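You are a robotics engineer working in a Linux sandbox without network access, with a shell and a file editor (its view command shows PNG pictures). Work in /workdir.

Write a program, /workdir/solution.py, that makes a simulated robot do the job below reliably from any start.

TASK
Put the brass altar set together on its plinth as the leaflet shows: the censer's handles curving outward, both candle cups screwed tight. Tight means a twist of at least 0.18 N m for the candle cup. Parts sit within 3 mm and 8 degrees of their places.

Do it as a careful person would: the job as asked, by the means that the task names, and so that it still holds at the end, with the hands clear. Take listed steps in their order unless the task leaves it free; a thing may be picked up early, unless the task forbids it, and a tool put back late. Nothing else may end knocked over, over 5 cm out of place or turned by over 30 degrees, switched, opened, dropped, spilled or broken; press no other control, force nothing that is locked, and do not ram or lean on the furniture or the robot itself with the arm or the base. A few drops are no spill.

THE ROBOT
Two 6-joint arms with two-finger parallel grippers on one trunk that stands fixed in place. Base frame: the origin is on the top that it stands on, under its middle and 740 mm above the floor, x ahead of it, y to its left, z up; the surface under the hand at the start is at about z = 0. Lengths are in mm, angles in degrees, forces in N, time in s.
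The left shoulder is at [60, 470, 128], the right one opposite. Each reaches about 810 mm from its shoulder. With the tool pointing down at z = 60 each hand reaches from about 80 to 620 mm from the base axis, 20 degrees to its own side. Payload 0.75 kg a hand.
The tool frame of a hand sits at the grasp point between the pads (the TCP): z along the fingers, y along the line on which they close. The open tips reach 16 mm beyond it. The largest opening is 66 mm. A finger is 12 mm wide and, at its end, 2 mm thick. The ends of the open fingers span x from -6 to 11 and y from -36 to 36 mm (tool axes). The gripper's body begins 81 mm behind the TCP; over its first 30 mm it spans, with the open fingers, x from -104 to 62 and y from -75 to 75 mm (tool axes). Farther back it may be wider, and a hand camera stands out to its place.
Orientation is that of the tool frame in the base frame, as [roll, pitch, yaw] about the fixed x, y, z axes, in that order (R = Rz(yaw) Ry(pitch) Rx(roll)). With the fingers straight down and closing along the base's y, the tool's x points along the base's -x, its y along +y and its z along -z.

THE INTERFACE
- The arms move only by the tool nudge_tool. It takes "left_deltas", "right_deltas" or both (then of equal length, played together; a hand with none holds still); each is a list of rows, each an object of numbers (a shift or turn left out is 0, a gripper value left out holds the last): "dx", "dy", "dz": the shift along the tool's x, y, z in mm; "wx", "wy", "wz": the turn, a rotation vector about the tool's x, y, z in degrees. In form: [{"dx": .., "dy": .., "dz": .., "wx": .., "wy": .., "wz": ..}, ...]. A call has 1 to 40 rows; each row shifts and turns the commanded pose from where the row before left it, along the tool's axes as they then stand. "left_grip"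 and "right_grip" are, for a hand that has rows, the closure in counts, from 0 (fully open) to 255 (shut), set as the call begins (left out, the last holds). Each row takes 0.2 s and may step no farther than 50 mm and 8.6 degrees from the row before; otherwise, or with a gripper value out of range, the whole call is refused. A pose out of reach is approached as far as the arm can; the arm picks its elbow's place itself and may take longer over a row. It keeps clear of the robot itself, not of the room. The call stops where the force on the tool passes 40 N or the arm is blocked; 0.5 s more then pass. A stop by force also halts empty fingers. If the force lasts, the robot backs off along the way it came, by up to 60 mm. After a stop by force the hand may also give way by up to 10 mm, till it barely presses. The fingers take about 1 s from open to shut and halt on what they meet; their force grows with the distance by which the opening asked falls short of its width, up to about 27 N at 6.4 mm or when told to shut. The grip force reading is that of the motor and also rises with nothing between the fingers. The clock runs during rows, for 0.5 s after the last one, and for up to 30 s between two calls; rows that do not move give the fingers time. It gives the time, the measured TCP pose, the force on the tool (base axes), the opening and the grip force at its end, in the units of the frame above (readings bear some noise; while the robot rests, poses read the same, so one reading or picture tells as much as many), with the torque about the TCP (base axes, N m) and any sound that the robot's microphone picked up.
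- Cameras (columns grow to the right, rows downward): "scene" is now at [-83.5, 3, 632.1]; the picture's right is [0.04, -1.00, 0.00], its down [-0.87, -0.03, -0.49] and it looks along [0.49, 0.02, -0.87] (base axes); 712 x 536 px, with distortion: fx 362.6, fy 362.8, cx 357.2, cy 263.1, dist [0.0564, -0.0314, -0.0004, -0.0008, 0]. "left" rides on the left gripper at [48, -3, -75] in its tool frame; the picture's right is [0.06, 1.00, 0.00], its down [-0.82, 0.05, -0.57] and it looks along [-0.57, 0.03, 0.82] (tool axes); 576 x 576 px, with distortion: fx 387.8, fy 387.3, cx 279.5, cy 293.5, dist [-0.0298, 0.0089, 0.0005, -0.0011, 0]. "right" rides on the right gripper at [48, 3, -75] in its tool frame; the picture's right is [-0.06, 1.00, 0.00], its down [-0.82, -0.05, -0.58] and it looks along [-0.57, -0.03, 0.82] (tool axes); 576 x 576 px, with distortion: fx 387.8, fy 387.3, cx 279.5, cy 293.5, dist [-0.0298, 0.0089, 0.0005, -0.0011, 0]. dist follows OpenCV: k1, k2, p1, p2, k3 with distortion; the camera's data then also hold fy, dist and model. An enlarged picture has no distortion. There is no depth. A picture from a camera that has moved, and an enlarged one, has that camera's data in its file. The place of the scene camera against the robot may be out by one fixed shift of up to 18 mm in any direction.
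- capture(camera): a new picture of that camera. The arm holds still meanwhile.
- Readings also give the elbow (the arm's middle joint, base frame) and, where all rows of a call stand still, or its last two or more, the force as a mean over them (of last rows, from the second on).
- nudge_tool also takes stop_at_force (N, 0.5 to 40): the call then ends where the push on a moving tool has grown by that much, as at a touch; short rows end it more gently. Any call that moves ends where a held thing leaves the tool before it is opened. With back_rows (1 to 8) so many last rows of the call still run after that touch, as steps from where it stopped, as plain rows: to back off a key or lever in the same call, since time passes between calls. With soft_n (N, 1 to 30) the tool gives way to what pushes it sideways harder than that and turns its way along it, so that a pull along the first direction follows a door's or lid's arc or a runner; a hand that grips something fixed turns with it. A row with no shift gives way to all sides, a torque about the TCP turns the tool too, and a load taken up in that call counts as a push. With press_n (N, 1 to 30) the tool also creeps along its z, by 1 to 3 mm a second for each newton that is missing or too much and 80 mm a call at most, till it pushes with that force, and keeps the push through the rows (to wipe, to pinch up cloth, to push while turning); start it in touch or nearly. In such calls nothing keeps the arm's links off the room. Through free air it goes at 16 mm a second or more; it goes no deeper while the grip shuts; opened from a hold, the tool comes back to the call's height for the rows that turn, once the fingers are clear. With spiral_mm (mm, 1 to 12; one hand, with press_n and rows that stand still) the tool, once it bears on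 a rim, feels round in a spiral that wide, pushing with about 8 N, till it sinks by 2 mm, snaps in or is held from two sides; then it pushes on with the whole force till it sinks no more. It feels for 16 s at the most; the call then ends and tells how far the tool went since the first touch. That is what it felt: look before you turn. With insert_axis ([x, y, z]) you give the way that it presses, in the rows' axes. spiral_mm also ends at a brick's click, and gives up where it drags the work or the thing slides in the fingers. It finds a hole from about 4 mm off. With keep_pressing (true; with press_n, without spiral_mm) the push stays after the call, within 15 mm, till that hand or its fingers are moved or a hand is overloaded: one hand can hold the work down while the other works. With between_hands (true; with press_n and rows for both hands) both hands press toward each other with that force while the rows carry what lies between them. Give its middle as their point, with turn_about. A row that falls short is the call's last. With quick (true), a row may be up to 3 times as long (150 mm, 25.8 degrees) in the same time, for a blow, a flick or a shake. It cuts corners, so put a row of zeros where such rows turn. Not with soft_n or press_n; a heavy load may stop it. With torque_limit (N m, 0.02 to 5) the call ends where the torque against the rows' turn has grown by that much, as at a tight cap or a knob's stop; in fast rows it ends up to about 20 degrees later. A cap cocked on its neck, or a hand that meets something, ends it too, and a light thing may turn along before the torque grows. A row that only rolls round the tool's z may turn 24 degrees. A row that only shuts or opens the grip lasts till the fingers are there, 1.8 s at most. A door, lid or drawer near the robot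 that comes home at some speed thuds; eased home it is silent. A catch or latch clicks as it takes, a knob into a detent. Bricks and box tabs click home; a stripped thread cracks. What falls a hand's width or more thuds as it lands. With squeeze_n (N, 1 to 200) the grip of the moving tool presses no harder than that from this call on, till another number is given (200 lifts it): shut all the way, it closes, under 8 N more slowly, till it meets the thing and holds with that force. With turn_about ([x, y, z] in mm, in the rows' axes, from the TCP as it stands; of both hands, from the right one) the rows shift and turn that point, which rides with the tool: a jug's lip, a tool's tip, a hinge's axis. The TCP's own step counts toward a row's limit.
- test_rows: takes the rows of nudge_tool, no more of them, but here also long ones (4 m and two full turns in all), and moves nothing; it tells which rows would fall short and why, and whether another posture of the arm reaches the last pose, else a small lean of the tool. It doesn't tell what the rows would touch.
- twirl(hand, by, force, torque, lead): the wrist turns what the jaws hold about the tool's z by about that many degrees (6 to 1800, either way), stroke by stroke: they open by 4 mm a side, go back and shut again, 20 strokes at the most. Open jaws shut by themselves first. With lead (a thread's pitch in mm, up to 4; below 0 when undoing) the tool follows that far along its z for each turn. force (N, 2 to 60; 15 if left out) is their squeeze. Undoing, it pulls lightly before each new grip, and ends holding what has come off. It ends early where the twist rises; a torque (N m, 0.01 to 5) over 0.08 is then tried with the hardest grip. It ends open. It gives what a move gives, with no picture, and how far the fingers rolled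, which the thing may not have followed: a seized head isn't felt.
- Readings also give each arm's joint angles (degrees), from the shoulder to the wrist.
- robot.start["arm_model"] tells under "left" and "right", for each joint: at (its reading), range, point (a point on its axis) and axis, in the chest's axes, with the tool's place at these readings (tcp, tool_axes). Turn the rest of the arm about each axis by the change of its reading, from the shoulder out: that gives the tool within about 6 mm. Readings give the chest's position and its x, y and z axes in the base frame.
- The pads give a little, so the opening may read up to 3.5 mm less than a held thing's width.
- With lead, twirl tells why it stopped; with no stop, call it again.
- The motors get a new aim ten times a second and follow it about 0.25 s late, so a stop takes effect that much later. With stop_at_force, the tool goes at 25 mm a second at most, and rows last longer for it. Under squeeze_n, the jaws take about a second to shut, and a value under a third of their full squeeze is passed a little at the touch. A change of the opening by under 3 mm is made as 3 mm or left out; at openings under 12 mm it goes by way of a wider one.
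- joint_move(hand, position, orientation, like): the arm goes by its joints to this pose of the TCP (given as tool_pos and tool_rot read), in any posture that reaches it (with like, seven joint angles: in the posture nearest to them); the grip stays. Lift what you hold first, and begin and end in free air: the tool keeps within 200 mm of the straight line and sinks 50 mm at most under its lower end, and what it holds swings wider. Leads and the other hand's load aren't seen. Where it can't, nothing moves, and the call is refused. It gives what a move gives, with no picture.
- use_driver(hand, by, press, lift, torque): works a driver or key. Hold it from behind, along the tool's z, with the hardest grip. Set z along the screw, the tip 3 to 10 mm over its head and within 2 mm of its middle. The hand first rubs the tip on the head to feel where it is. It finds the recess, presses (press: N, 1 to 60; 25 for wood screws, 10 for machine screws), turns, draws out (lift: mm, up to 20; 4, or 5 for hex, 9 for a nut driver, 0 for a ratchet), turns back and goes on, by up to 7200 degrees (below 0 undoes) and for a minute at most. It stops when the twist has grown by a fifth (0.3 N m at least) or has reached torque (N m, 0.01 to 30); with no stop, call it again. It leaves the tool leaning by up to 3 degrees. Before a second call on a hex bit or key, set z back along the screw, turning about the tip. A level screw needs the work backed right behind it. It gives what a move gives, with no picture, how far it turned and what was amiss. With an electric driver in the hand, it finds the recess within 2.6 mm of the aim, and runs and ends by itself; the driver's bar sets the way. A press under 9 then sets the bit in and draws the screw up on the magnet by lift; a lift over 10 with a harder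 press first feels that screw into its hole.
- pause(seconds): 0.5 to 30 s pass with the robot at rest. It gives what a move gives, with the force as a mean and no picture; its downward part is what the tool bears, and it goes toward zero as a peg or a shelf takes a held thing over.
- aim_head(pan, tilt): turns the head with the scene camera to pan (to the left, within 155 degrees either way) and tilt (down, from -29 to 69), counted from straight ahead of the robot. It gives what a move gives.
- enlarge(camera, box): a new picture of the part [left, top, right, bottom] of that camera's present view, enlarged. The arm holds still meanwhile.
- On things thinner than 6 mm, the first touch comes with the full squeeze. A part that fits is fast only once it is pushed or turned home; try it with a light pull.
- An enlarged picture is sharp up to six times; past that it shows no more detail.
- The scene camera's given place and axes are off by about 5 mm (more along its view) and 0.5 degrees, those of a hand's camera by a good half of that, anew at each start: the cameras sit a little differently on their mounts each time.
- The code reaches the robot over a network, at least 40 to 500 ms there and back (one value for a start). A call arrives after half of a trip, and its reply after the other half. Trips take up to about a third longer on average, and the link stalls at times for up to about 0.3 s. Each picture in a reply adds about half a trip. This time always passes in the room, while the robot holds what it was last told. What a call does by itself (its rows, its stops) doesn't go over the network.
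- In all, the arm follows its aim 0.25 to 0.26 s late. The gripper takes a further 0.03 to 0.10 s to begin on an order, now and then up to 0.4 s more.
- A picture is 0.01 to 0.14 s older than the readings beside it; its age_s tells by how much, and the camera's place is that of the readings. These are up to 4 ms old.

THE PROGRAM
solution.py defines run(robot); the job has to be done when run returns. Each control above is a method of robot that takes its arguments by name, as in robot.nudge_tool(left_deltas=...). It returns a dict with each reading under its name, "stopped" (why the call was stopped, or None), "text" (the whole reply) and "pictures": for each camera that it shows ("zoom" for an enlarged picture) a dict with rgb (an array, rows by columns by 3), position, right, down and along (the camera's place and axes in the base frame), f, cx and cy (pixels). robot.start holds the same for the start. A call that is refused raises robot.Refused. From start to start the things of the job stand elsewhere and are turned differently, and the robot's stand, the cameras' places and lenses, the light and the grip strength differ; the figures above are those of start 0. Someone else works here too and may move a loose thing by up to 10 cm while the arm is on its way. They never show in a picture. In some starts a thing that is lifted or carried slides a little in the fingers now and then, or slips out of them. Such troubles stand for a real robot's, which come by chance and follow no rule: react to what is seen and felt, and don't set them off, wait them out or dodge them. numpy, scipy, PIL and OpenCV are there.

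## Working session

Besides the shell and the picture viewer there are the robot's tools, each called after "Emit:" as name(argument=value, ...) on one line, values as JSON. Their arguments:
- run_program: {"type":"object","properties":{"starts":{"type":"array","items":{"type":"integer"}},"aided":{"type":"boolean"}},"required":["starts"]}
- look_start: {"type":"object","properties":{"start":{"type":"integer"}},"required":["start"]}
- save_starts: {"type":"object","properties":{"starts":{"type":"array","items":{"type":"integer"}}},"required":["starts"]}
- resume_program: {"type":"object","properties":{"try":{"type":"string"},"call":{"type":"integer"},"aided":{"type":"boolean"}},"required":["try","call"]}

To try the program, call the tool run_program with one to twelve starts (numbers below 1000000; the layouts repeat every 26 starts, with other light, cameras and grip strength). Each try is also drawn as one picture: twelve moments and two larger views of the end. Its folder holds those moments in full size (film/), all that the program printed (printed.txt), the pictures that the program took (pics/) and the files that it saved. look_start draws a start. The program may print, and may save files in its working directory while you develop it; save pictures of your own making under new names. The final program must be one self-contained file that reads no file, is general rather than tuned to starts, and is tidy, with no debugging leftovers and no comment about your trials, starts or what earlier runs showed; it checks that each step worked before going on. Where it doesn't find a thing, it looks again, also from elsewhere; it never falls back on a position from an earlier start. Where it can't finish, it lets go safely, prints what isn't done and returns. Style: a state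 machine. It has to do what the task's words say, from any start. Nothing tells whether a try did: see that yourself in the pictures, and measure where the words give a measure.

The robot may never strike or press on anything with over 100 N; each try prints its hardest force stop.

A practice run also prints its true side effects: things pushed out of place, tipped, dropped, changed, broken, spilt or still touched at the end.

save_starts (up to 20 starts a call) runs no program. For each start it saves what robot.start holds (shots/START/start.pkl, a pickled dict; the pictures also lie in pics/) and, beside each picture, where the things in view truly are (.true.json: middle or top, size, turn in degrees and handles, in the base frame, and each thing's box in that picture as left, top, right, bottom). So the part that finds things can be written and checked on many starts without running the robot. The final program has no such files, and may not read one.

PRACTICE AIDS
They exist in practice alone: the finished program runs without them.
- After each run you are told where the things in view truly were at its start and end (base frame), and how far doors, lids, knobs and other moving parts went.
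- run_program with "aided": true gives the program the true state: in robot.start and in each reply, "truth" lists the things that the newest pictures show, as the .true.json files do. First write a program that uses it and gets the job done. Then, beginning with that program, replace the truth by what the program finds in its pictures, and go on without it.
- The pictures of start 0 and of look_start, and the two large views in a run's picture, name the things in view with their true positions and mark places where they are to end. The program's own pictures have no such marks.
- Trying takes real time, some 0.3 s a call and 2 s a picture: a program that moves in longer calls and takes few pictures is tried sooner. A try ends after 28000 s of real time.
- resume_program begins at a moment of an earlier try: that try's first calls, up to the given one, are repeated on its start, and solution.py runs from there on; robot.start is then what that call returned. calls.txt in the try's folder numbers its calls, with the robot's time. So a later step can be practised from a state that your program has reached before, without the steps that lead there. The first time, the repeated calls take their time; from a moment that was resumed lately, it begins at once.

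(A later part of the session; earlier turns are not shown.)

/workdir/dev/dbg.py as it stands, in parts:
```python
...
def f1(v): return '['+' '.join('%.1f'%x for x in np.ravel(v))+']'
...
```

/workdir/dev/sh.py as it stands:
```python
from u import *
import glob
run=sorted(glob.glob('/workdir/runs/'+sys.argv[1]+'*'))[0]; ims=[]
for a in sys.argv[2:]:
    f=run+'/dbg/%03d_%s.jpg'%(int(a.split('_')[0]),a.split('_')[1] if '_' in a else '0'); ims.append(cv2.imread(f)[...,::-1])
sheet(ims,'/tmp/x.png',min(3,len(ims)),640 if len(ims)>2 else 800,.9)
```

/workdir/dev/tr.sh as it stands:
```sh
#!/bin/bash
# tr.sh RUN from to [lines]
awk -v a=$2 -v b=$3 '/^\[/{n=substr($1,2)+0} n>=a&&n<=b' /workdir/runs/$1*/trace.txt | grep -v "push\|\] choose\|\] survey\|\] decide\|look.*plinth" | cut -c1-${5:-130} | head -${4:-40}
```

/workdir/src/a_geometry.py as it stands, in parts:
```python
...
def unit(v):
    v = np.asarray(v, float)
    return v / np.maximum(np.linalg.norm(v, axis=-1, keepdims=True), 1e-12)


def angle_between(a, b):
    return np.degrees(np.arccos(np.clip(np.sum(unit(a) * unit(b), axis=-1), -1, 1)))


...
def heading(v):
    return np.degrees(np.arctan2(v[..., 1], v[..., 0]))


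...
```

Emit:
run_program(starts=[15,17,21,24,25,9])

```text
start 15: the program ran to its end; ended at 1519 s after 803 calls; force stops 0; side effects: none; picture: runs/025_start15/film.png
truly, at the start (base frame, mm): altar plinth middle [381.0, 119.0, 15.0], turned -93.0 degrees; censer stand middle [330.0, -157.0, 19.0], turned 160.0 degrees; censer bowl middle [208.0, 6.0, 36.0], turned -136.0 degrees; censer lid middle [651.0, 409.0, 31.0], turned 106.0 degrees; censer handle middle [512.0, 132.0, 6.0], turned 6.0 degrees; candlestick foot middle [194.0, 159.0, 55.0], turned -28.0 degrees; candlestick stem middle [196.0, 270.0, 28.0], turned -68.0 degrees; drip dish middle [409.0, 366.0, 8.0], turned -120.0 degrees; censer handle middle [479.0, -295.0, 6.0], turned -23.0 degrees; candlestick foot middle [362.0, -381.0, 55.0], turned -44.0 degrees; candlestick stem middle [578.0, -165.0, 28.0], turned -90.0 degrees; drip dish middle [172.0, -152.0, 8.0], turned 57.0 degrees; candle cup middle [315.0, 417.0, 13.0], turned -131.0 degrees; candle cup middle [336.0, -228.0, 13.0], turned 81.0 degrees; handle block middle [465.0, -180.0, 12.0], turned -90.0 degrees; altar set leaflet middle [671.0, 109.0, 133.0], turned -88.0 degrees
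truly, at the end (base frame, mm): altar plinth middle [381.0, 119.0, 15.0], turned -93.0 degrees; censer stand middle [381.0, 119.0, 43.0], turned -93.0 degrees; censer bowl middle [380.0, 119.0, 86.0], turned 87.0 degrees; censer lid middle [379.0, 120.0, 146.0], turned 87.0 degrees; censer handle middle [384.0, 190.0, 122.0], turned 87.0 degrees; candlestick foot middle [386.0, 254.0, 79.0], turned -92.0 degrees; candlestick stem middle [385.0, 254.0, 86.0], turned 79.0 degrees; drip dish middle [385.0, 254.0, 122.0], turned -175.0 degrees; censer handle middle [377.0, 49.0, 122.0], turned -93.0 degrees; candlestick foot middle [374.0, -16.0, 79.0], turned -92.0 degrees; candlestick stem middle [374.0, -16.0, 86.0], turned -38.0 degrees; drip dish middle [374.0, -16.0, 122.0], turned -49.0 degrees; candle cup middle [386.0, 254.0, 144.0], turned -124.0 degrees; candle cup middle [342.0, -228.0, 13.0], turned 22.0 degrees; altar set leaflet middle [671.0, 109.0, 133.0], turned -88.0 degrees; handle block middle [465.0, -180.0, 12.0], turned -90.0 degrees
145:DROP stand; 212:DROP bowl; 279:DROP lid; 362:DROP handle; 429:set_down; 521:DROP stem; 651:DROP dish
[803 1518s 1512r] choose

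start 17: the program ran to its end; ended at 1595 s after 860 calls; force stops 0; side effects: none; picture: runs/025_start17/film.png
truly, at the start (base frame, mm): altar plinth middle [407.0, 112.0, 15.0], turned -89.0 degrees; censer stand middle [142.0, 200.0, 19.0], turned 79.0 degrees; censer bowl middle [250.0, 80.0, 36.0], turned -40.0 degrees; censer lid middle [537.0, 445.0, 31.0], turned -49.0 degrees; censer handle middle [510.0, 112.0, 6.0], turned -84.0 degrees; candlestick foot middle [273.0, 387.0, 55.0], turned -10.0 degrees; candlestick stem middle [123.0, 112.0, 28.0], turned -137.0 degrees; drip dish middle [166.0, 307.0, 8.0], turned 121.0 degrees; censer handle middle [550.0, -268.0, 6.0], turned -37.0 degrees; candlestick foot middle [271.0, -224.0, 55.0], turned 125.0 degrees; candlestick stem middle [501.0, -36.0, 28.0], turned -51.0 degrees; drip dish middle [264.0, -121.0, 8.0], turned -95.0 degrees; candle cup middle [251.0, 212.0, 13.0], turned -65.0 degrees; candle cup middle [427.0, -300.0, 13.0], turned -172.0 degrees; handle block middle [465.0, -180.0, 12.0], turned -90.0 degrees
truly, at the end (base frame, mm): altar plinth middle [407.0, 113.0, 15.0], turned -89.0 degrees; censer stand middle [406.0, 113.0, 43.0], turned 91.0 degrees; censer bowl middle [407.0, 113.0, 86.0], turned 91.0 degrees; censer lid middle [407.0, 113.0, 146.0], turned -89.0 degrees; censer handle middle [408.0, 42.0, 122.0], turned -89.0 degrees; candlestick foot middle [403.0, 247.0, 79.0], turned -89.0 degrees; candlestick stem middle [404.0, 246.0, 86.0], turned -84.0 degrees; drip dish middle [403.0, 247.0, 122.0], turned -11.0 degrees; censer handle middle [405.0, 183.0, 122.0], turned 91.0 degrees; candlestick foot middle [410.0, -22.0, 79.0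], turned 1.0 degrees; candlestick stem middle [410.0, -22.0, 86.0], turned -45.0 degrees; drip dish middle [410.0, -22.0, 122.0], turned -77.0 degrees; candle cup middle [330.0, 244.0, 13.0], turned -23.0 degrees; candle cup middle [410.0, -22.0, 144.0], turned -89.0 degrees; handle block middle [465.0, -182.0, 12.0], turned -89.0 degrees; altar set leaflet middle [666.0, 81.0, 133.0], turned -91.0 degrees
71:set_down; 149:DROP foot; !162:carry:the right arm was stopped: stopped in row 25 (right hand): the held th; 222:DROP stand; 323:DROP lid; 390:DROP handle; 414:DROP handle; 565:DROP stem; 689:DROP dish; 719:DROP dish
[860 1593s 1527r] choose

start 21: the program ran to its end; ended at 1223 s after 590 calls; force stops 0; side effects: none; picture: runs/025_start21/film.png
truly, at the start (base frame, mm): altar plinth middle [459.0, 68.0, 15.0], turned -94.0 degrees; censer stand middle [320.0, 165.0, 19.0], turned 4.0 degrees; censer bowl middle [318.0, 42.0, 36.0], turned 72.0 degrees; censer lid middle [499.0, 357.0, 31.0], turned -176.0 degrees; censer handle middle [221.0, -133.0, 6.0], turned 130.0 degrees; candlestick foot middle [197.0, 36.0, 55.0], turned -78.0 degrees; candlestick stem middle [211.0, 116.0, 28.0], turned 19.0 degrees; drip dish middle [193.0, 198.0, 8.0], turned 41.0 degrees; censer handle middle [582.0, -279.0, 6.0], turned 145.0 degrees; candlestick foot middle [137.0, -181.0, 55.0], turned 79.0 degrees; candlestick stem middle [560.0, -174.0, 28.0], turned 38.0 degrees; drip dish middle [264.0, -239.0, 8.0], turned 8.0 degrees; candle cup middle [238.0, 282.0, 13.0], turned 37.0 degrees; candle cup middle [317.0, -97.0, 13.0], turned -36.0 degrees; handle block middle [465.0, -230.0, 12.0], turned -90.0 degrees; altar set leaflet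 middle [668.0, 78.0, 133.0], turned -90.0 degrees
truly, at the end (base frame, mm): altar plinth middle [459.0, 68.0, 15.0], turned -94.0 degrees; censer stand middle [459.0, 68.0, 43.0], turned 86.0 degrees; censer bowl middle [464.0, 120.0, 91.0], turned -87.0 degrees; censer lid middle [459.0, 198.0, 86.0], turned -86.0 degrees; censer handle middle [227.0, 16.0, 6.0], turned -76.0 degrees; candlestick foot middle [469.0, 204.0, 79.0], turned -94.0 degrees; candlestick stem middle [211.0, 116.0, 28.0], turned 19.0 degrees; drip dish middle [193.0, 198.0, 8.0], turned 41.0 degrees; censer handle middle [582.0, -279.0, 6.0], turned 145.0 degrees; candlestick foot middle [449.0, -66.0, 79.0], turned -4.0 degrees; candlestick stem middle [560.0, -174.0, 28.0], turned 38.0 degrees; drip dish middle [264.0, -239.0, 8.0], turned 8.0 degrees; candle cup middle [238.0, 282.0, 13.0], turned 37.0 degrees; candle cup middle [317.0, -97.0, 13.0], turned -36.0 degrees; handle block middle [465.0, -230.0, 12.0], turned -90.0 degrees
206:DROP bowl; 338:DROP handle; !364:carry:no clear way for the left arm; !366:survey:no clear way for the left arm; !368:survey:no clear way for the left arm; !370:survey:no clear way for the left arm; !372:survey:no clear way for the left arm; !374:survey:no clear way for the left arm; !385:align:the seat of the first handle is not where it should be; !399:align:the seat of the first handle is not where it should be; !414:align:the seat of the first handle is not where it should be; !429:align:the seat of the first handle is not where it should be; 440:set_down; !492:align:the censer handle is not where it should be; 501:set_down; !539:align:the seat of the first handle is not where it should be; !553:align:the seat of the first handle is not where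 it should be; !563:carry:no clear way for the left arm; !567:carry:no clear way for the left arm; 571:set_down
Not done: first handle, second handle, first stem, second stem, first dish, second dish, first cup, second cup

start 24: the program ran to its end; ended at 1710 s after 904 calls; force stops 0; side effects: none; picture: runs/025_start24/film.png
truly, at the start (base frame, mm): altar plinth middle [455.0, 95.0, 15.0], turned -98.0 degrees; censer stand middle [313.0, 209.0, 19.0], turned 38.0 degrees; censer bowl middle [277.0, -10.0, 36.0], turned -71.0 degrees; censer lid middle [477.0, 419.0, 31.0], turned 55.0 degrees; censer handle middle [257.0, -227.0, 6.0], turned -82.0 degrees; candlestick foot middle [339.0, 598.0, 55.0], turned -70.0 degrees; candlestick stem middle [293.0, 434.0, 28.0], turned -116.0 degrees; drip dish middle [282.0, 350.0, 8.0], turned 120.0 degrees; censer handle middle [382.0, -199.0, 6.0], turned -27.0 degrees; candlestick foot middle [291.0, -132.0, 55.0], turned 178.0 degrees; candlestick stem middle [526.0, -261.0, 28.0], turned 146.0 degrees; drip dish middle [353.0, -363.0, 8.0], turned 124.0 degrees; candle cup middle [147.0, 292.0, 13.0], turned 66.0 degrees; candle cup middle [570.0, -139.0, 13.0], turned -125.0 degrees; handle block middle [465.0, -180.0, 12.0], turned -90.0 degrees
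truly, at the end (base frame, mm): altar plinth middle [455.0, 95.0, 15.0], turned -98.0 degrees; censer stand middle [454.0, 95.0, 43.0], turned 83.0 degrees; censer bowl middle [454.0, 95.0, 86.0], turned -95.0 degrees; censer lid middle [454.0, 95.0, 146.0], turned -95.0 degrees; censer handle middle [460.0, 166.0, 122.0], turned 85.0 degrees; candlestick foot middle [472.0, 229.0, 79.0], turned 172.0 degrees; candlestick stem middle [471.0, 229.0, 86.0], turned -1.0 degrees; drip dish middle [282.0, 350.0, 8.0], turned 120.0 degrees; censer handle middle [448.0, 25.0, 122.0], turned -95.0 degrees; candlestick foot middle [437.0, -38.0, 79.0], turned -7.0 degrees; candlestick stem middle [499.0, -92.0, 12.0], turned 174.0 degrees; drip dish middle [353.0, -363.0, 8.0], turned 124.0 degrees; candle cup middle [147.0, 292.0, 13.0], turned 66.0 degrees; candle cup middle [570.0, -139.0, 13.0], turned -125.0 degrees; handle block middle [465.0, -180.0, 12.0], turned -90.0 degrees
67:DROP foot; 91:DROP foot; 252:DROP bowl; 278:set_down; 403:DROP handle; 561:DROP stem; 585:DROP stem
Not done: first stem, first dish, second dish, first cup, second cup

start 25: the program ran to its end; ended at 1198 s after 585 calls; force stops 0; side effects: none; picture: runs/025_start25/film.png
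truly, at the start (base frame, mm): altar plinth middle [370.0, 50.0, 15.0], turned -90.0 degrees; censer stand middle [220.0, 238.0, 19.0], turned -146.0 degrees; censer bowl middle [176.0, -52.0, 36.0], turned 106.0 degrees; censer lid middle [383.0, 338.0, 31.0], turned -68.0 degrees; censer handle middle [564.0, -311.0, 6.0], turned -76.0 degrees; candlestick foot middle [60.0, 326.0, 55.0], turned -57.0 degrees; candlestick stem middle [240.0, 69.0, 28.0], turned -110.0 degrees; drip dish middle [490.0, 341.0, 8.0], turned 154.0 degrees; censer handle middle [508.0, -320.0, 6.0], turned 159.0 degrees; candlestick foot middle [217.0, -181.0, 55.0], turned -101.0 degrees; candlestick stem middle [458.0, -21.0, 28.0], turned -79.0 degrees; drip dish middle [100.0, -225.0, 8.0], turned 104.0 degrees; candle cup middle [150.0, 83.0, 13.0], turned -107.0 degrees; candle cup middle [141.0, -350.0, 13.0], turned -129.0 degrees; handle block middle [415.0, -230.0, 12.0], turned -90.0 degrees; altar set leaflet middle [607.0, 42.0, 133.0], turned -94.0 degrees
truly, at the end (base frame, mm): altar plinth middle [370.0, 50.0, 15.0], turned -90.0 degrees; censer stand middle [369.0, 50.0, 43.0], turned 90.0 degrees; censer bowl middle [369.0, 50.0, 86.0], turned 90.0 degrees; censer lid middle [453.0, 306.0, 17.0], turned -75.0 degrees; censer handle middle [564.0, -311.0, 6.0], turned -76.0 degrees; candlestick foot middle [370.0, 184.0, 79.0], turned 0.0 degrees; candlestick stem middle [240.0, 69.0, 28.0], turned -110.0 degrees; drip dish middle [492.0, 342.0, 8.0], turned 157.0 degrees; censer handle middle [508.0, -320.0, 6.0], turned 159.0 degrees; candlestick foot middle [369.0, -84.0, 79.0], turned -180.0 degrees; candlestick stem middle [458.0, -21.0, 28.0], turned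 -79.0 degrees; drip dish middle [100.0, -225.0, 8.0], turned 104.0 degrees; candle cup middle [150.0, 83.0, 13.0], turned -107.0 degrees; candle cup middle [141.0, -350.0, 13.0], turned -129.0 degrees; handle block middle [415.0, -230.0, 12.0], turned -90.0 degrees
67:DROP foot; 78:DROP foot; 270:DROP lid; !285:grasp:the fingers have not closed on the censer lid; 298:reach; 311:reach; 324:reach; 337:reach; 350:reach; 363:reach; 387:reach; 400:reach; 413:reach; !433:grasp:the fingers have not closed on the censer lid; !464:grasp:the fingers have not closed on the censer lid
Not done: lid, first handle, second handle, first stem, second stem, first dish, second dish, first cup, second cup

start 9: the program ran to its end; ended at 1176 s after 758 calls; force stops 0; side effects: none; picture: runs/025_start9/film.png
truly, at the start (base frame, mm): altar plinth middle [456.0, 125.0, 15.0], turned -86.0 degrees; censer stand middle [318.0, 193.0, 19.0], turned 113.0 degrees; censer bowl middle [216.0, 50.0, 36.0], turned 72.0 degrees; censer lid middle [479.0, 466.0, 31.0], turned 109.0 degrees; censer handle middle [448.0, -281.0, 6.0], turned -114.0 degrees; candlestick foot middle [356.0, 546.0, 55.0], turned 165.0 degrees; candlestick stem middle [419.0, 375.0, 28.0], turned 97.0 degrees; drip dish middle [337.0, 440.0, 8.0], turned -119.0 degrees; censer handle middle [253.0, -228.0, 6.0], turned -98.0 degrees; candlestick foot middle [240.0, -84.0, 55.0], turned -139.0 degrees; candlestick stem middle [308.0, 1.0, 28.0], turned 61.0 degrees; drip dish middle [276.0, -303.0, 8.0], turned -174.0 degrees; candle cup middle [351.0, 287.0, 13.0], turned 9.0 degrees; candle cup middle [582.0, -312.0, 13.0], turned -30.0 degrees; handle block middle [465.0, -180.0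, 12.0], turned -90.0 degrees
truly, at the end (base frame, mm): altar plinth middle [456.0, 126.0, 15.0], turned -86.0 degrees; censer stand middle [456.0, 125.0, 43.0], turned -85.0 degrees; censer bowl middle [456.0, 126.0, 86.0], turned -85.0 degrees; censer lid middle [455.0, 126.0, 146.0], turned 95.0 degrees; censer handle middle [462.0, 55.0, 122.0], turned -85.0 degrees; candlestick foot middle [447.0, 260.0, 79.0], turned -176.0 degrees; candlestick stem middle [447.0, 260.0, 86.0], turned -19.0 degrees; drip dish middle [447.0, 260.0, 122.0], turned -163.0 degrees; censer handle middle [449.0, 196.0, 122.0], turned 95.0 degrees; candlestick foot middle [467.0, -8.0, 79.0], turned -176.0 degrees; candlestick stem middle [467.0, -9.0, 86.0], turned 146.0 degrees; drip dish middle [467.0, -9.0, 122.0], turned 132.0 degrees; candle cup middle [351.0, 287.0, 13.0], turned 9.0 degrees; candle cup middle [467.0, -8.0, 144.0], turned -101.0 degrees; handle block middle [465.0, -180.0, 12.0], turned -90.0 degrees; altar set leaflet middle [648.0, 83.0, 133.0], turned -91.0 degrees
115:DROP foot; 266:DROP lid; 521:DROP stem; 692:insert
[758 1175s 1271r] choose
```

```bash
cd /workdir/dev; ./tr.sh 025*21 335 400 60 150
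```

```text
[338 555s 526r] carry seat:l17 second handle
Trouble in 'carry': DROP handle
[343 567s 535r] recover 
   forget handle [287.9 74.3 157.3]
   found handle q0.94 [434.3 24.1 28.5] tilt 90
[348 575s 544r] reach take:l31 seat:l69 first handle
   look 51 s0.7 handle:85/- 
[354 590s 554r] grasp 
      shut 11.1 of 10.8 force 22.7
   look 52 s0.9 handle:93 
[364 602s 565r] carry seat:l68 first handle
Trouble in 'carry': no clear way for the left arm
[364 602s 566r] recover 
   look 53 s0.4 handle:95 
Trouble in 'survey': no clear way for the left arm
[366 605s 570r] recover 
   look 54 s0.4 handle:89 
Trouble in 'survey': no clear way for the left arm
[368 607s 574r] recover 
   look 55 s0.5 handle:91 
Trouble in 'survey': no clear way for the left arm
[370 610s 579r] recover 
   look 56 s0.5 handle:91 
Trouble in 'survey': no clear way for the left arm
[372 612s 583r] recover 
   look 57 s0.3 handle:88 
Trouble in 'survey': no clear way for the left arm
[374 614s 587r] recover 
   look 58 s0.2 handle:91 
[381 636s 614r] carry seat:l68 first handle
[385 663s 642r] align 
Trouble in 'align': the seat of the first handle is not where it should be
[388 663s 648r] recover 
   look 61 s0.8 handle:100 
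[395 688s 674r] carry seat:l68 first handle
[399 714s 698r] align 
Trouble in 'align': the seat of the first handle is not where it should be
```

View /workdir/runs/025_start21/film.png

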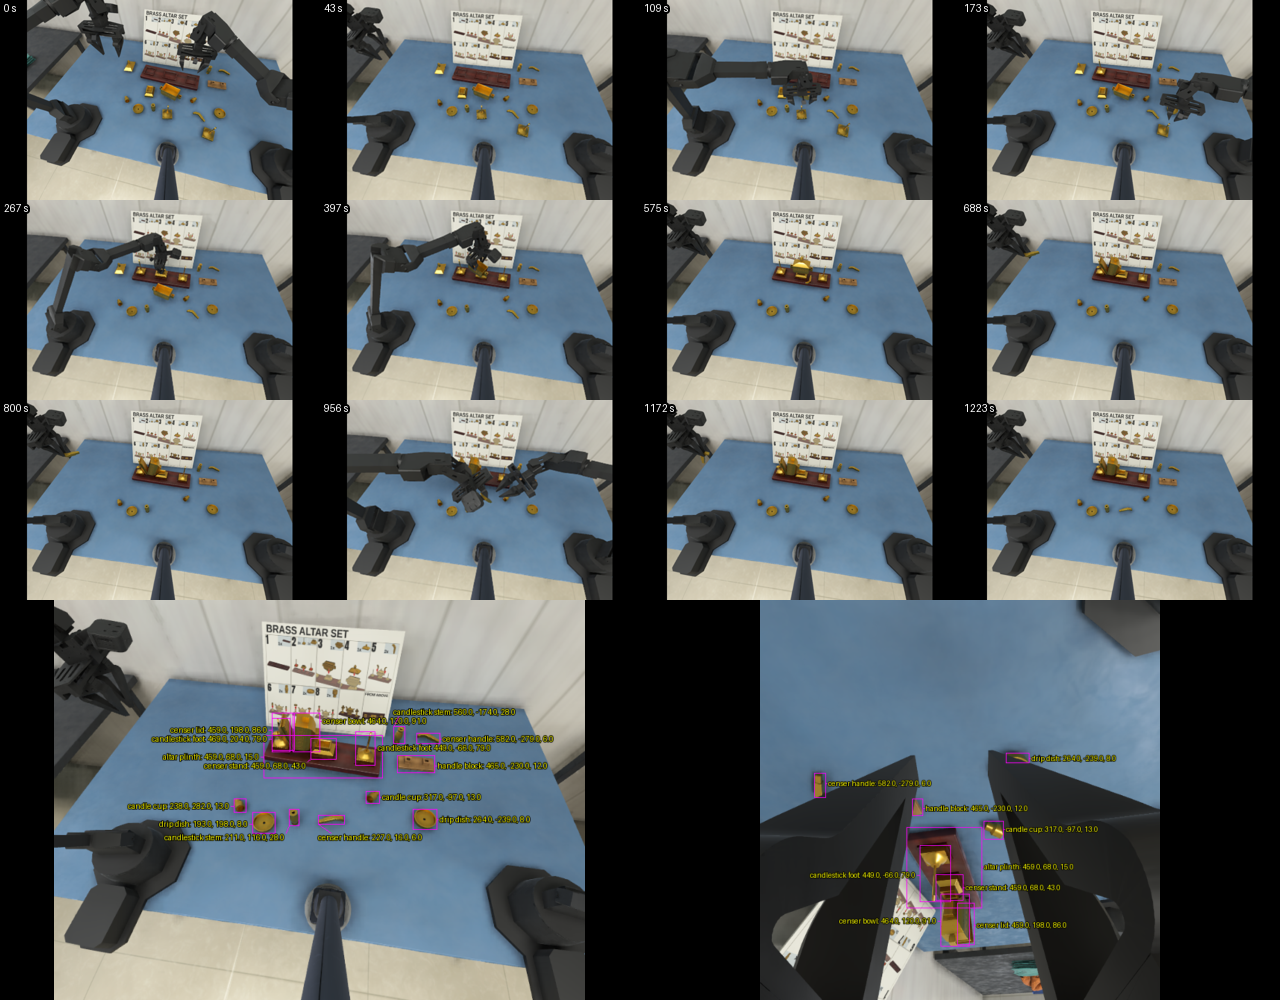

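```bash
cd /workdir/dev && ./tr.sh 025*24 583 660 22 150; echo; ./tr.sh 025*25 268 470 50 130; grep -n "look" ../runs/025_start25/trace.txt | grep lid | sed -n 1,12p | cut -c1-70
```

```text
[585 898s 867r] carry seat:r20 first stem
Trouble in 'carry': DROP stem
[590 907s 874r] recover 
   forget stem [478.7 -125.1 106.0]
   found stem q0.82 [502.3 -92.6 15.4] tilt 87
[595 915s 884r] reach take:l33 seat:l60 second stem
   look 85 s1.4 stem:98/98 
[601 932s 895r] grasp 
      shut 22.6 of 25.3 force 24.1
   look 86 s0.3 stem:99 
[613 946s 906r] carry seat:l61 second stem
[617 965s 928r] align 
      offset [0.2 -0.8 84.3 -0.4 -0.5 -0.0]
[623 970s 936r] insert 
      offset [-0.0 -0.3 0.0 0.0 0.0 0.0]
[636 985s 967r] release 
      offset [0.3 -0.2 -0.1 -0.2 -0.2 -0.0]
[641 990s 979r] examine 
   forget stem [502.3 -92.6 15.4]
   found stem q0.83 [503.6 -93.0 14.1] tilt 87
[651 1017s 1001r] examine 
   forget stem [503.6 -93.0 14.1]

[270 382s 378r] carry seat:l10 lid
Trouble in 'carry': DROP lid
[275 391s 385r] recover 
   forget lid [389.8 298.8 125.7]
   found lid q0.71 [412.3 298.9 36.2] tilt 67
[280 397s 394r] reach take:l37 seat:l30 lid
   look 43 s2.1 lid:75/100 
[285 409s 401r] grasp 
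      shut 0.0 of 19 force 24.7
Trouble in 'grasp': the fingers have not closed on the censer lid
[292 418s 405r] recover 
   forget lid [413.7 300.0 35.8]
   found lid q0.70 [410.1 300.5 36.2] tilt 67
[298 427s 416r] reach take:l37 seat:l30 lid
   look 45 s0.9 lid:100/93 
   forget lid [410.3 301.4 36.0]
   found lid q0.57 [410.5 301.2 36.3] tilt 66
[311 466s 442r] reach take:l36 seat:l30 lid
   look 47 s0.6 lid:100/100 
   forget lid [410.4 301.2 36.4]
   found lid q0.57 [410.6 301.2 36.5] tilt 65
[324 501s 466r] reach take:l35 seat:l30 lid
   look 49 s0.5 lid:100/100 
   forget lid [410.4 301.1 36.5]
   found lid q0.57 [410.3 301.2 36.4] tilt 65
[337 536s 494r] reach take:l35 seat:l30 lid
   look 51 s0.6 lid:100/100 
   forget lid [410.2 301.2 36.4]
   found lid q0.57 [410.1 300.8 36.8] tilt 65
[350 571s 520r] reach take:l35 seat:l30 lid
   look 53 s1.3 lid:100/100 
   forget lid [410.1 301.0 36.6]
   found lid q0.57 [406.4 301.4 36.2] tilt 70
[363 606s 547r] reach take:l40 seat:l30 lid
   look 55 s3.4 lid:95/80 
   forget lid [408.4 300.7 35.9]
   found lid q0.69 [449.1 312.3 16.8] tilt 118
[376 642s 574r] examine 
   forget lid [449.1 312.2 16.8]
   found nothing at [432.9 305.5 20.0] n10646
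   found lid q0.71 [406.5 302.4 36.2] tilt 67
[387 674s 604r] reach take:l37 seat:l30 lid
   look 58 s0.7 lid:100/100 
   forget lid [406.7 303.0 36.1]
   found lid q0.57 [407.7 303.0 36.6] tilt 65
[400 712s 635r] reach take:l35 seat:l30 lid
   look 60 s0.6 lid:100/100 
   forget lid [407.2 303.0 36.5]
   found lid q0.56 [404.4 302.1 35.7] tilt 70
[413 747s 662r] reach take:l30 seat:l40 lid
23:   look 5 s2.6 plinth:99 block:100 bowl:69 lid:78 stand:100 handle:
27:   look 7 s3.2 plinth:100 lid:100 stand:96 stem:80 stem:95 NOT dish
29:   look 8 s2.9 plinth:95 block:100 bowl:90 lid:72 dish:92 cup:100 s
31:   look 9 s6.7 plinth:100 bowl:100 lid:63 foot:96 stem:97 stem:92 N
33:   look 10 s3.9 plinth:84 bowl:89 foot:90 lid:76 stand:59 foot:96 d
173:   look 40 s2.7 lid:93/90 
180:   look 41 s0.6 lid:87 
191:   look 43 s2.1 lid:75/100 
206:   look 45 s0.9 lid:100/93 
213:   look 47 s0.6 lid:100/100 
220:   look 49 s0.5 lid:100/100 
227:   look 51 s0.6 lid:100/100 
```

```bash
cd /workdir/dev && python sh.py 025*25 43_0 43_1 45_0 45_1 55_0 55_1 && cp /tmp/x.png /tmp/x2.png; python sh.py 025*24 84_0 85_1
```

```text
(no output)
```

View /tmp/x2.png

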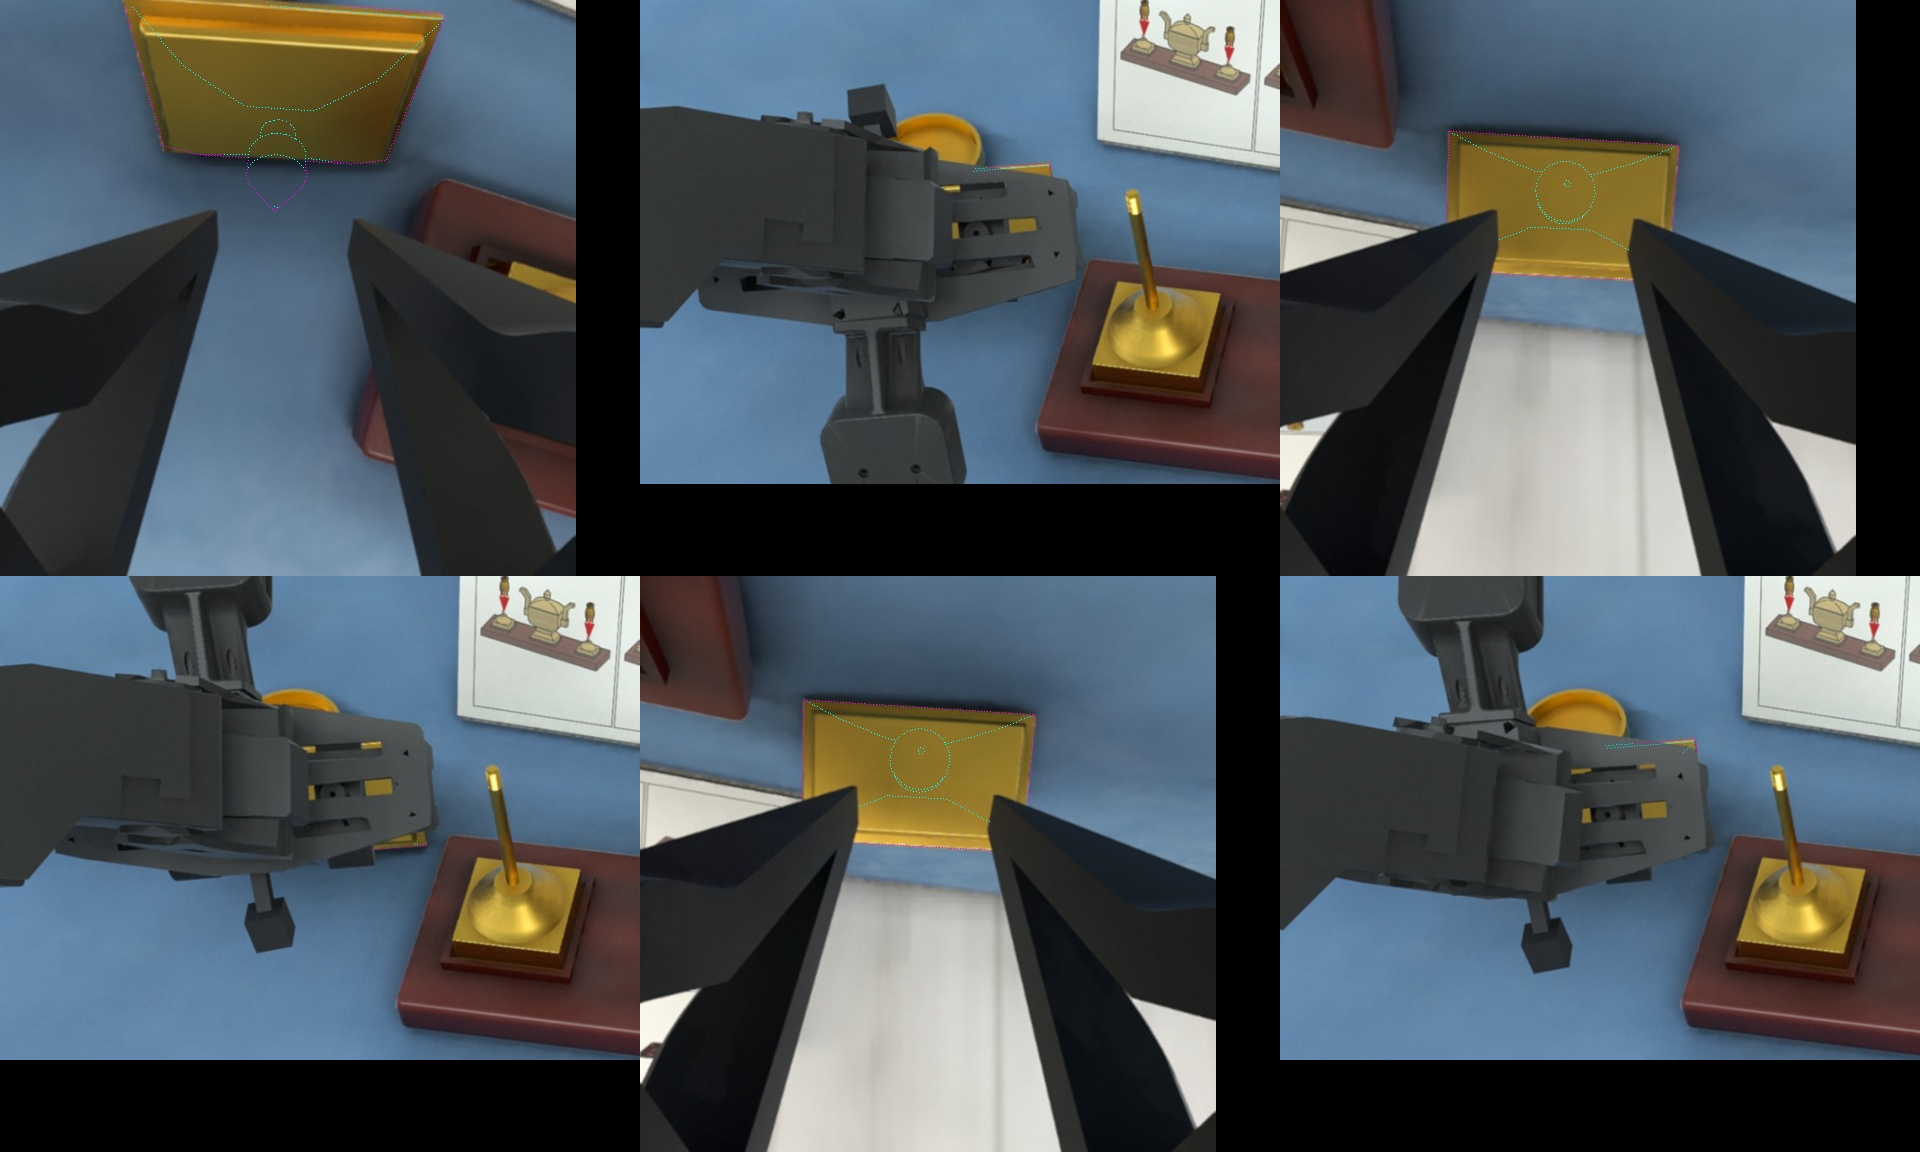

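View /workdir/runs/025_start24/film.png

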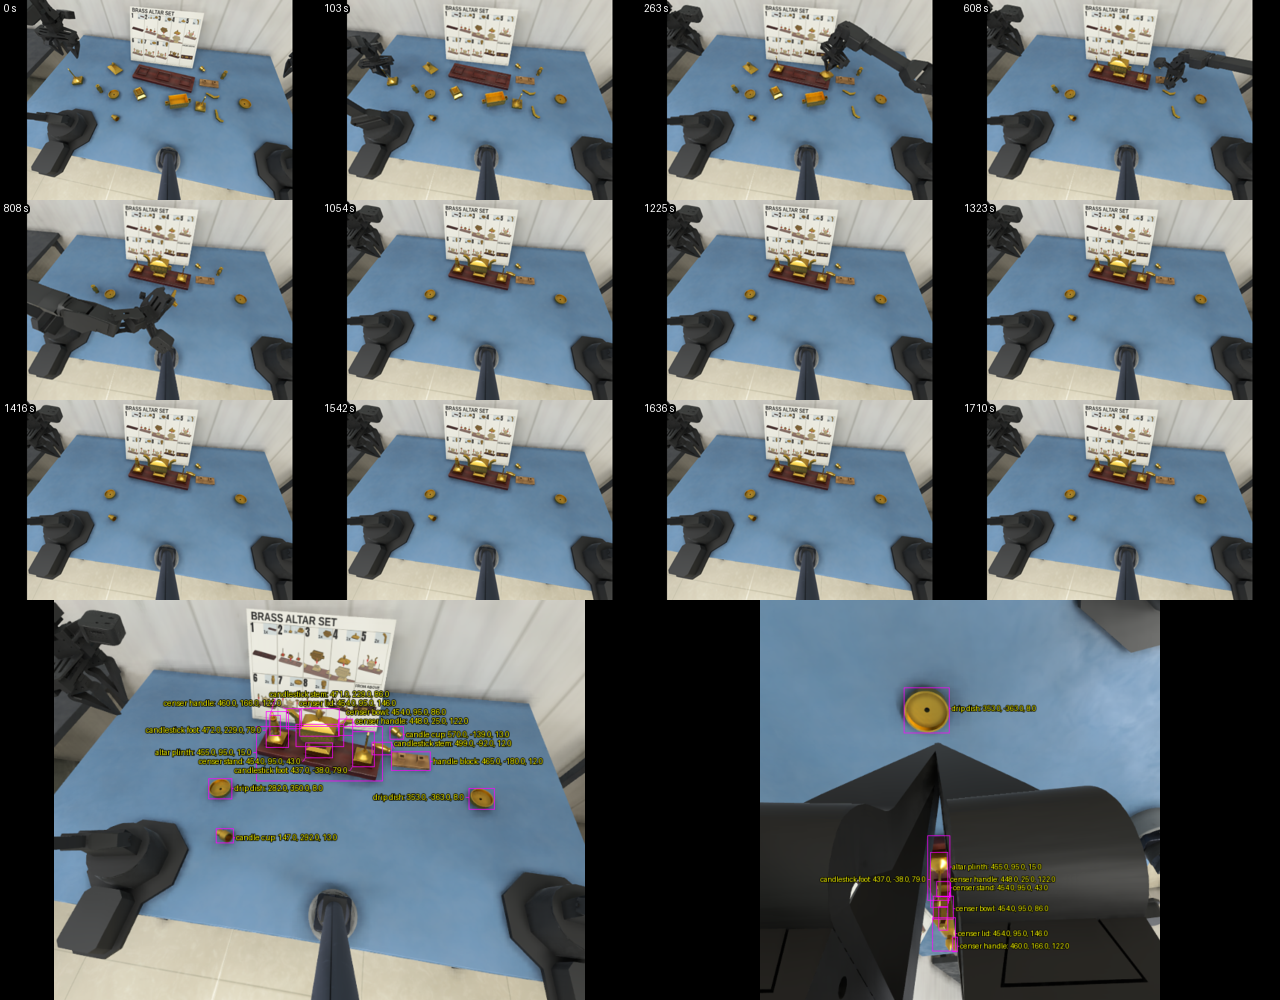

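```bash
cd /workdir/dev && cat > t76.py <<'EOF'
from dbg import *
from scipy.spatial import ConvexHull
for k in PARTS:
    V=k.mesh.vertices; a,b,c=V[k.mesh.faces.T]; vol=np.einsum('ij,ij->i',a,np.cross(b,c))/6; com=((a+b+c)/4*vol[:,None]).sum(0)/vol.sum()
    H=ConvexHull(V); rng=np.random.default_rng(0); D=unit(rng.normal(size=(400,3))); res={}
    for d in D:   # descend the height of the centre of mass over the sphere of 'down' directions
        step=4.
        h=lambda d:((V-com)@d.T).max(0)
        while step>.02:
            C=unit(d+np.radians(step)*unit(rng.normal(size=(60,3)))); v=h(C)
            if v.min()<h(d[None])[0]-1e-9: d=C[v.argmin()]
            else: step/=2
        tilt=round(float(angle_between(-d,UP))); hd=0 if k.round or tilt in(0,180) else round(heading(d)%(360/len(k.copies))/5)*5%(360//len(k.copies))
        res.setdefault((tilt,hd),0); res[tilt,hd]+=1
    mine=[(round(float(angle_between(T[2,:3],UP))),round(heading(-T[2,:3])%(360/len(k.copies)))) for T in k.steady+k.fallen]
    print(k.name,'com',f1(com),sorted([(t,h,n//4) for (t,h),n in res.items() if n>2],key=lambda x:-x[2]),'mine',mine)
EOF
python t76.py
```

```text
candlestick foot com [-0.0 0.0 13.4] [(104, 0, 48), (0, 0, 28), (90, 0, 23)] mine [(0, 0), (90, 0), (105, 0)]
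censer stand com [-0.0 -0.0 13.8] [(0, 0, 30), (109, 90, 23), (118, 0, 17), (180, 0, 14), (90, 90, 9), (90, 0, 3)] mine [(0, 0), (180, 0), (90, 90), (90, 0)]
censer bowl com [-0.0 0.0 30.1] [(60, 90, 39), (80, 90, 23), (180, 0, 17), (35, 0, 9), (0, 0, 7), (79, 90, 1), (78, 90, 0)] mine [(0, 0), (180, 0), (60, 90), (80, 90)]
censer lid com [-0.0 -0.0 13.0] [(116, 90, 40), (0, 0, 40), (132, 0, 19)] mine [(0, 0), (151, 90), (133, 0)]
censer handle com [4.2 0.0 38.8] [(90, 270, 34), (90, 90, 31), (90, 180, 24), (70, 0, 9)] mine [(90, 270), (90, 90), (90, 180), (70, 0)]
candlestick stem com [0.0 -0.0 28.0] [(94, 0, 48), (86, 0, 44), (0, 0, 4), (180, 0, 2)] mine [(0, 0), (94, 0)]
drip dish com [0.0 0.0 6.1] [(0, 0, 65), (180, 0, 35)] mine [(0, 0), (180, 0)]
candle cup com [-0.0 0.0 18.1] [(77, 0, 84), (180, 0, 9), (0, 0, 6)] mine [(76, 0), (0, 0), (180, 0), (90, 0)]
```

```bash
cd /workdir; wc -l src/*.py
```

```text
   195 src/a_geometry.py
   200 src/b_shapes.py
   473 src/c_vision.py
   264 src/d_arm.py
   346 src/e_world.py
   332 src/f_planner.py
   493 src/g_machine.py
  2303 total
```

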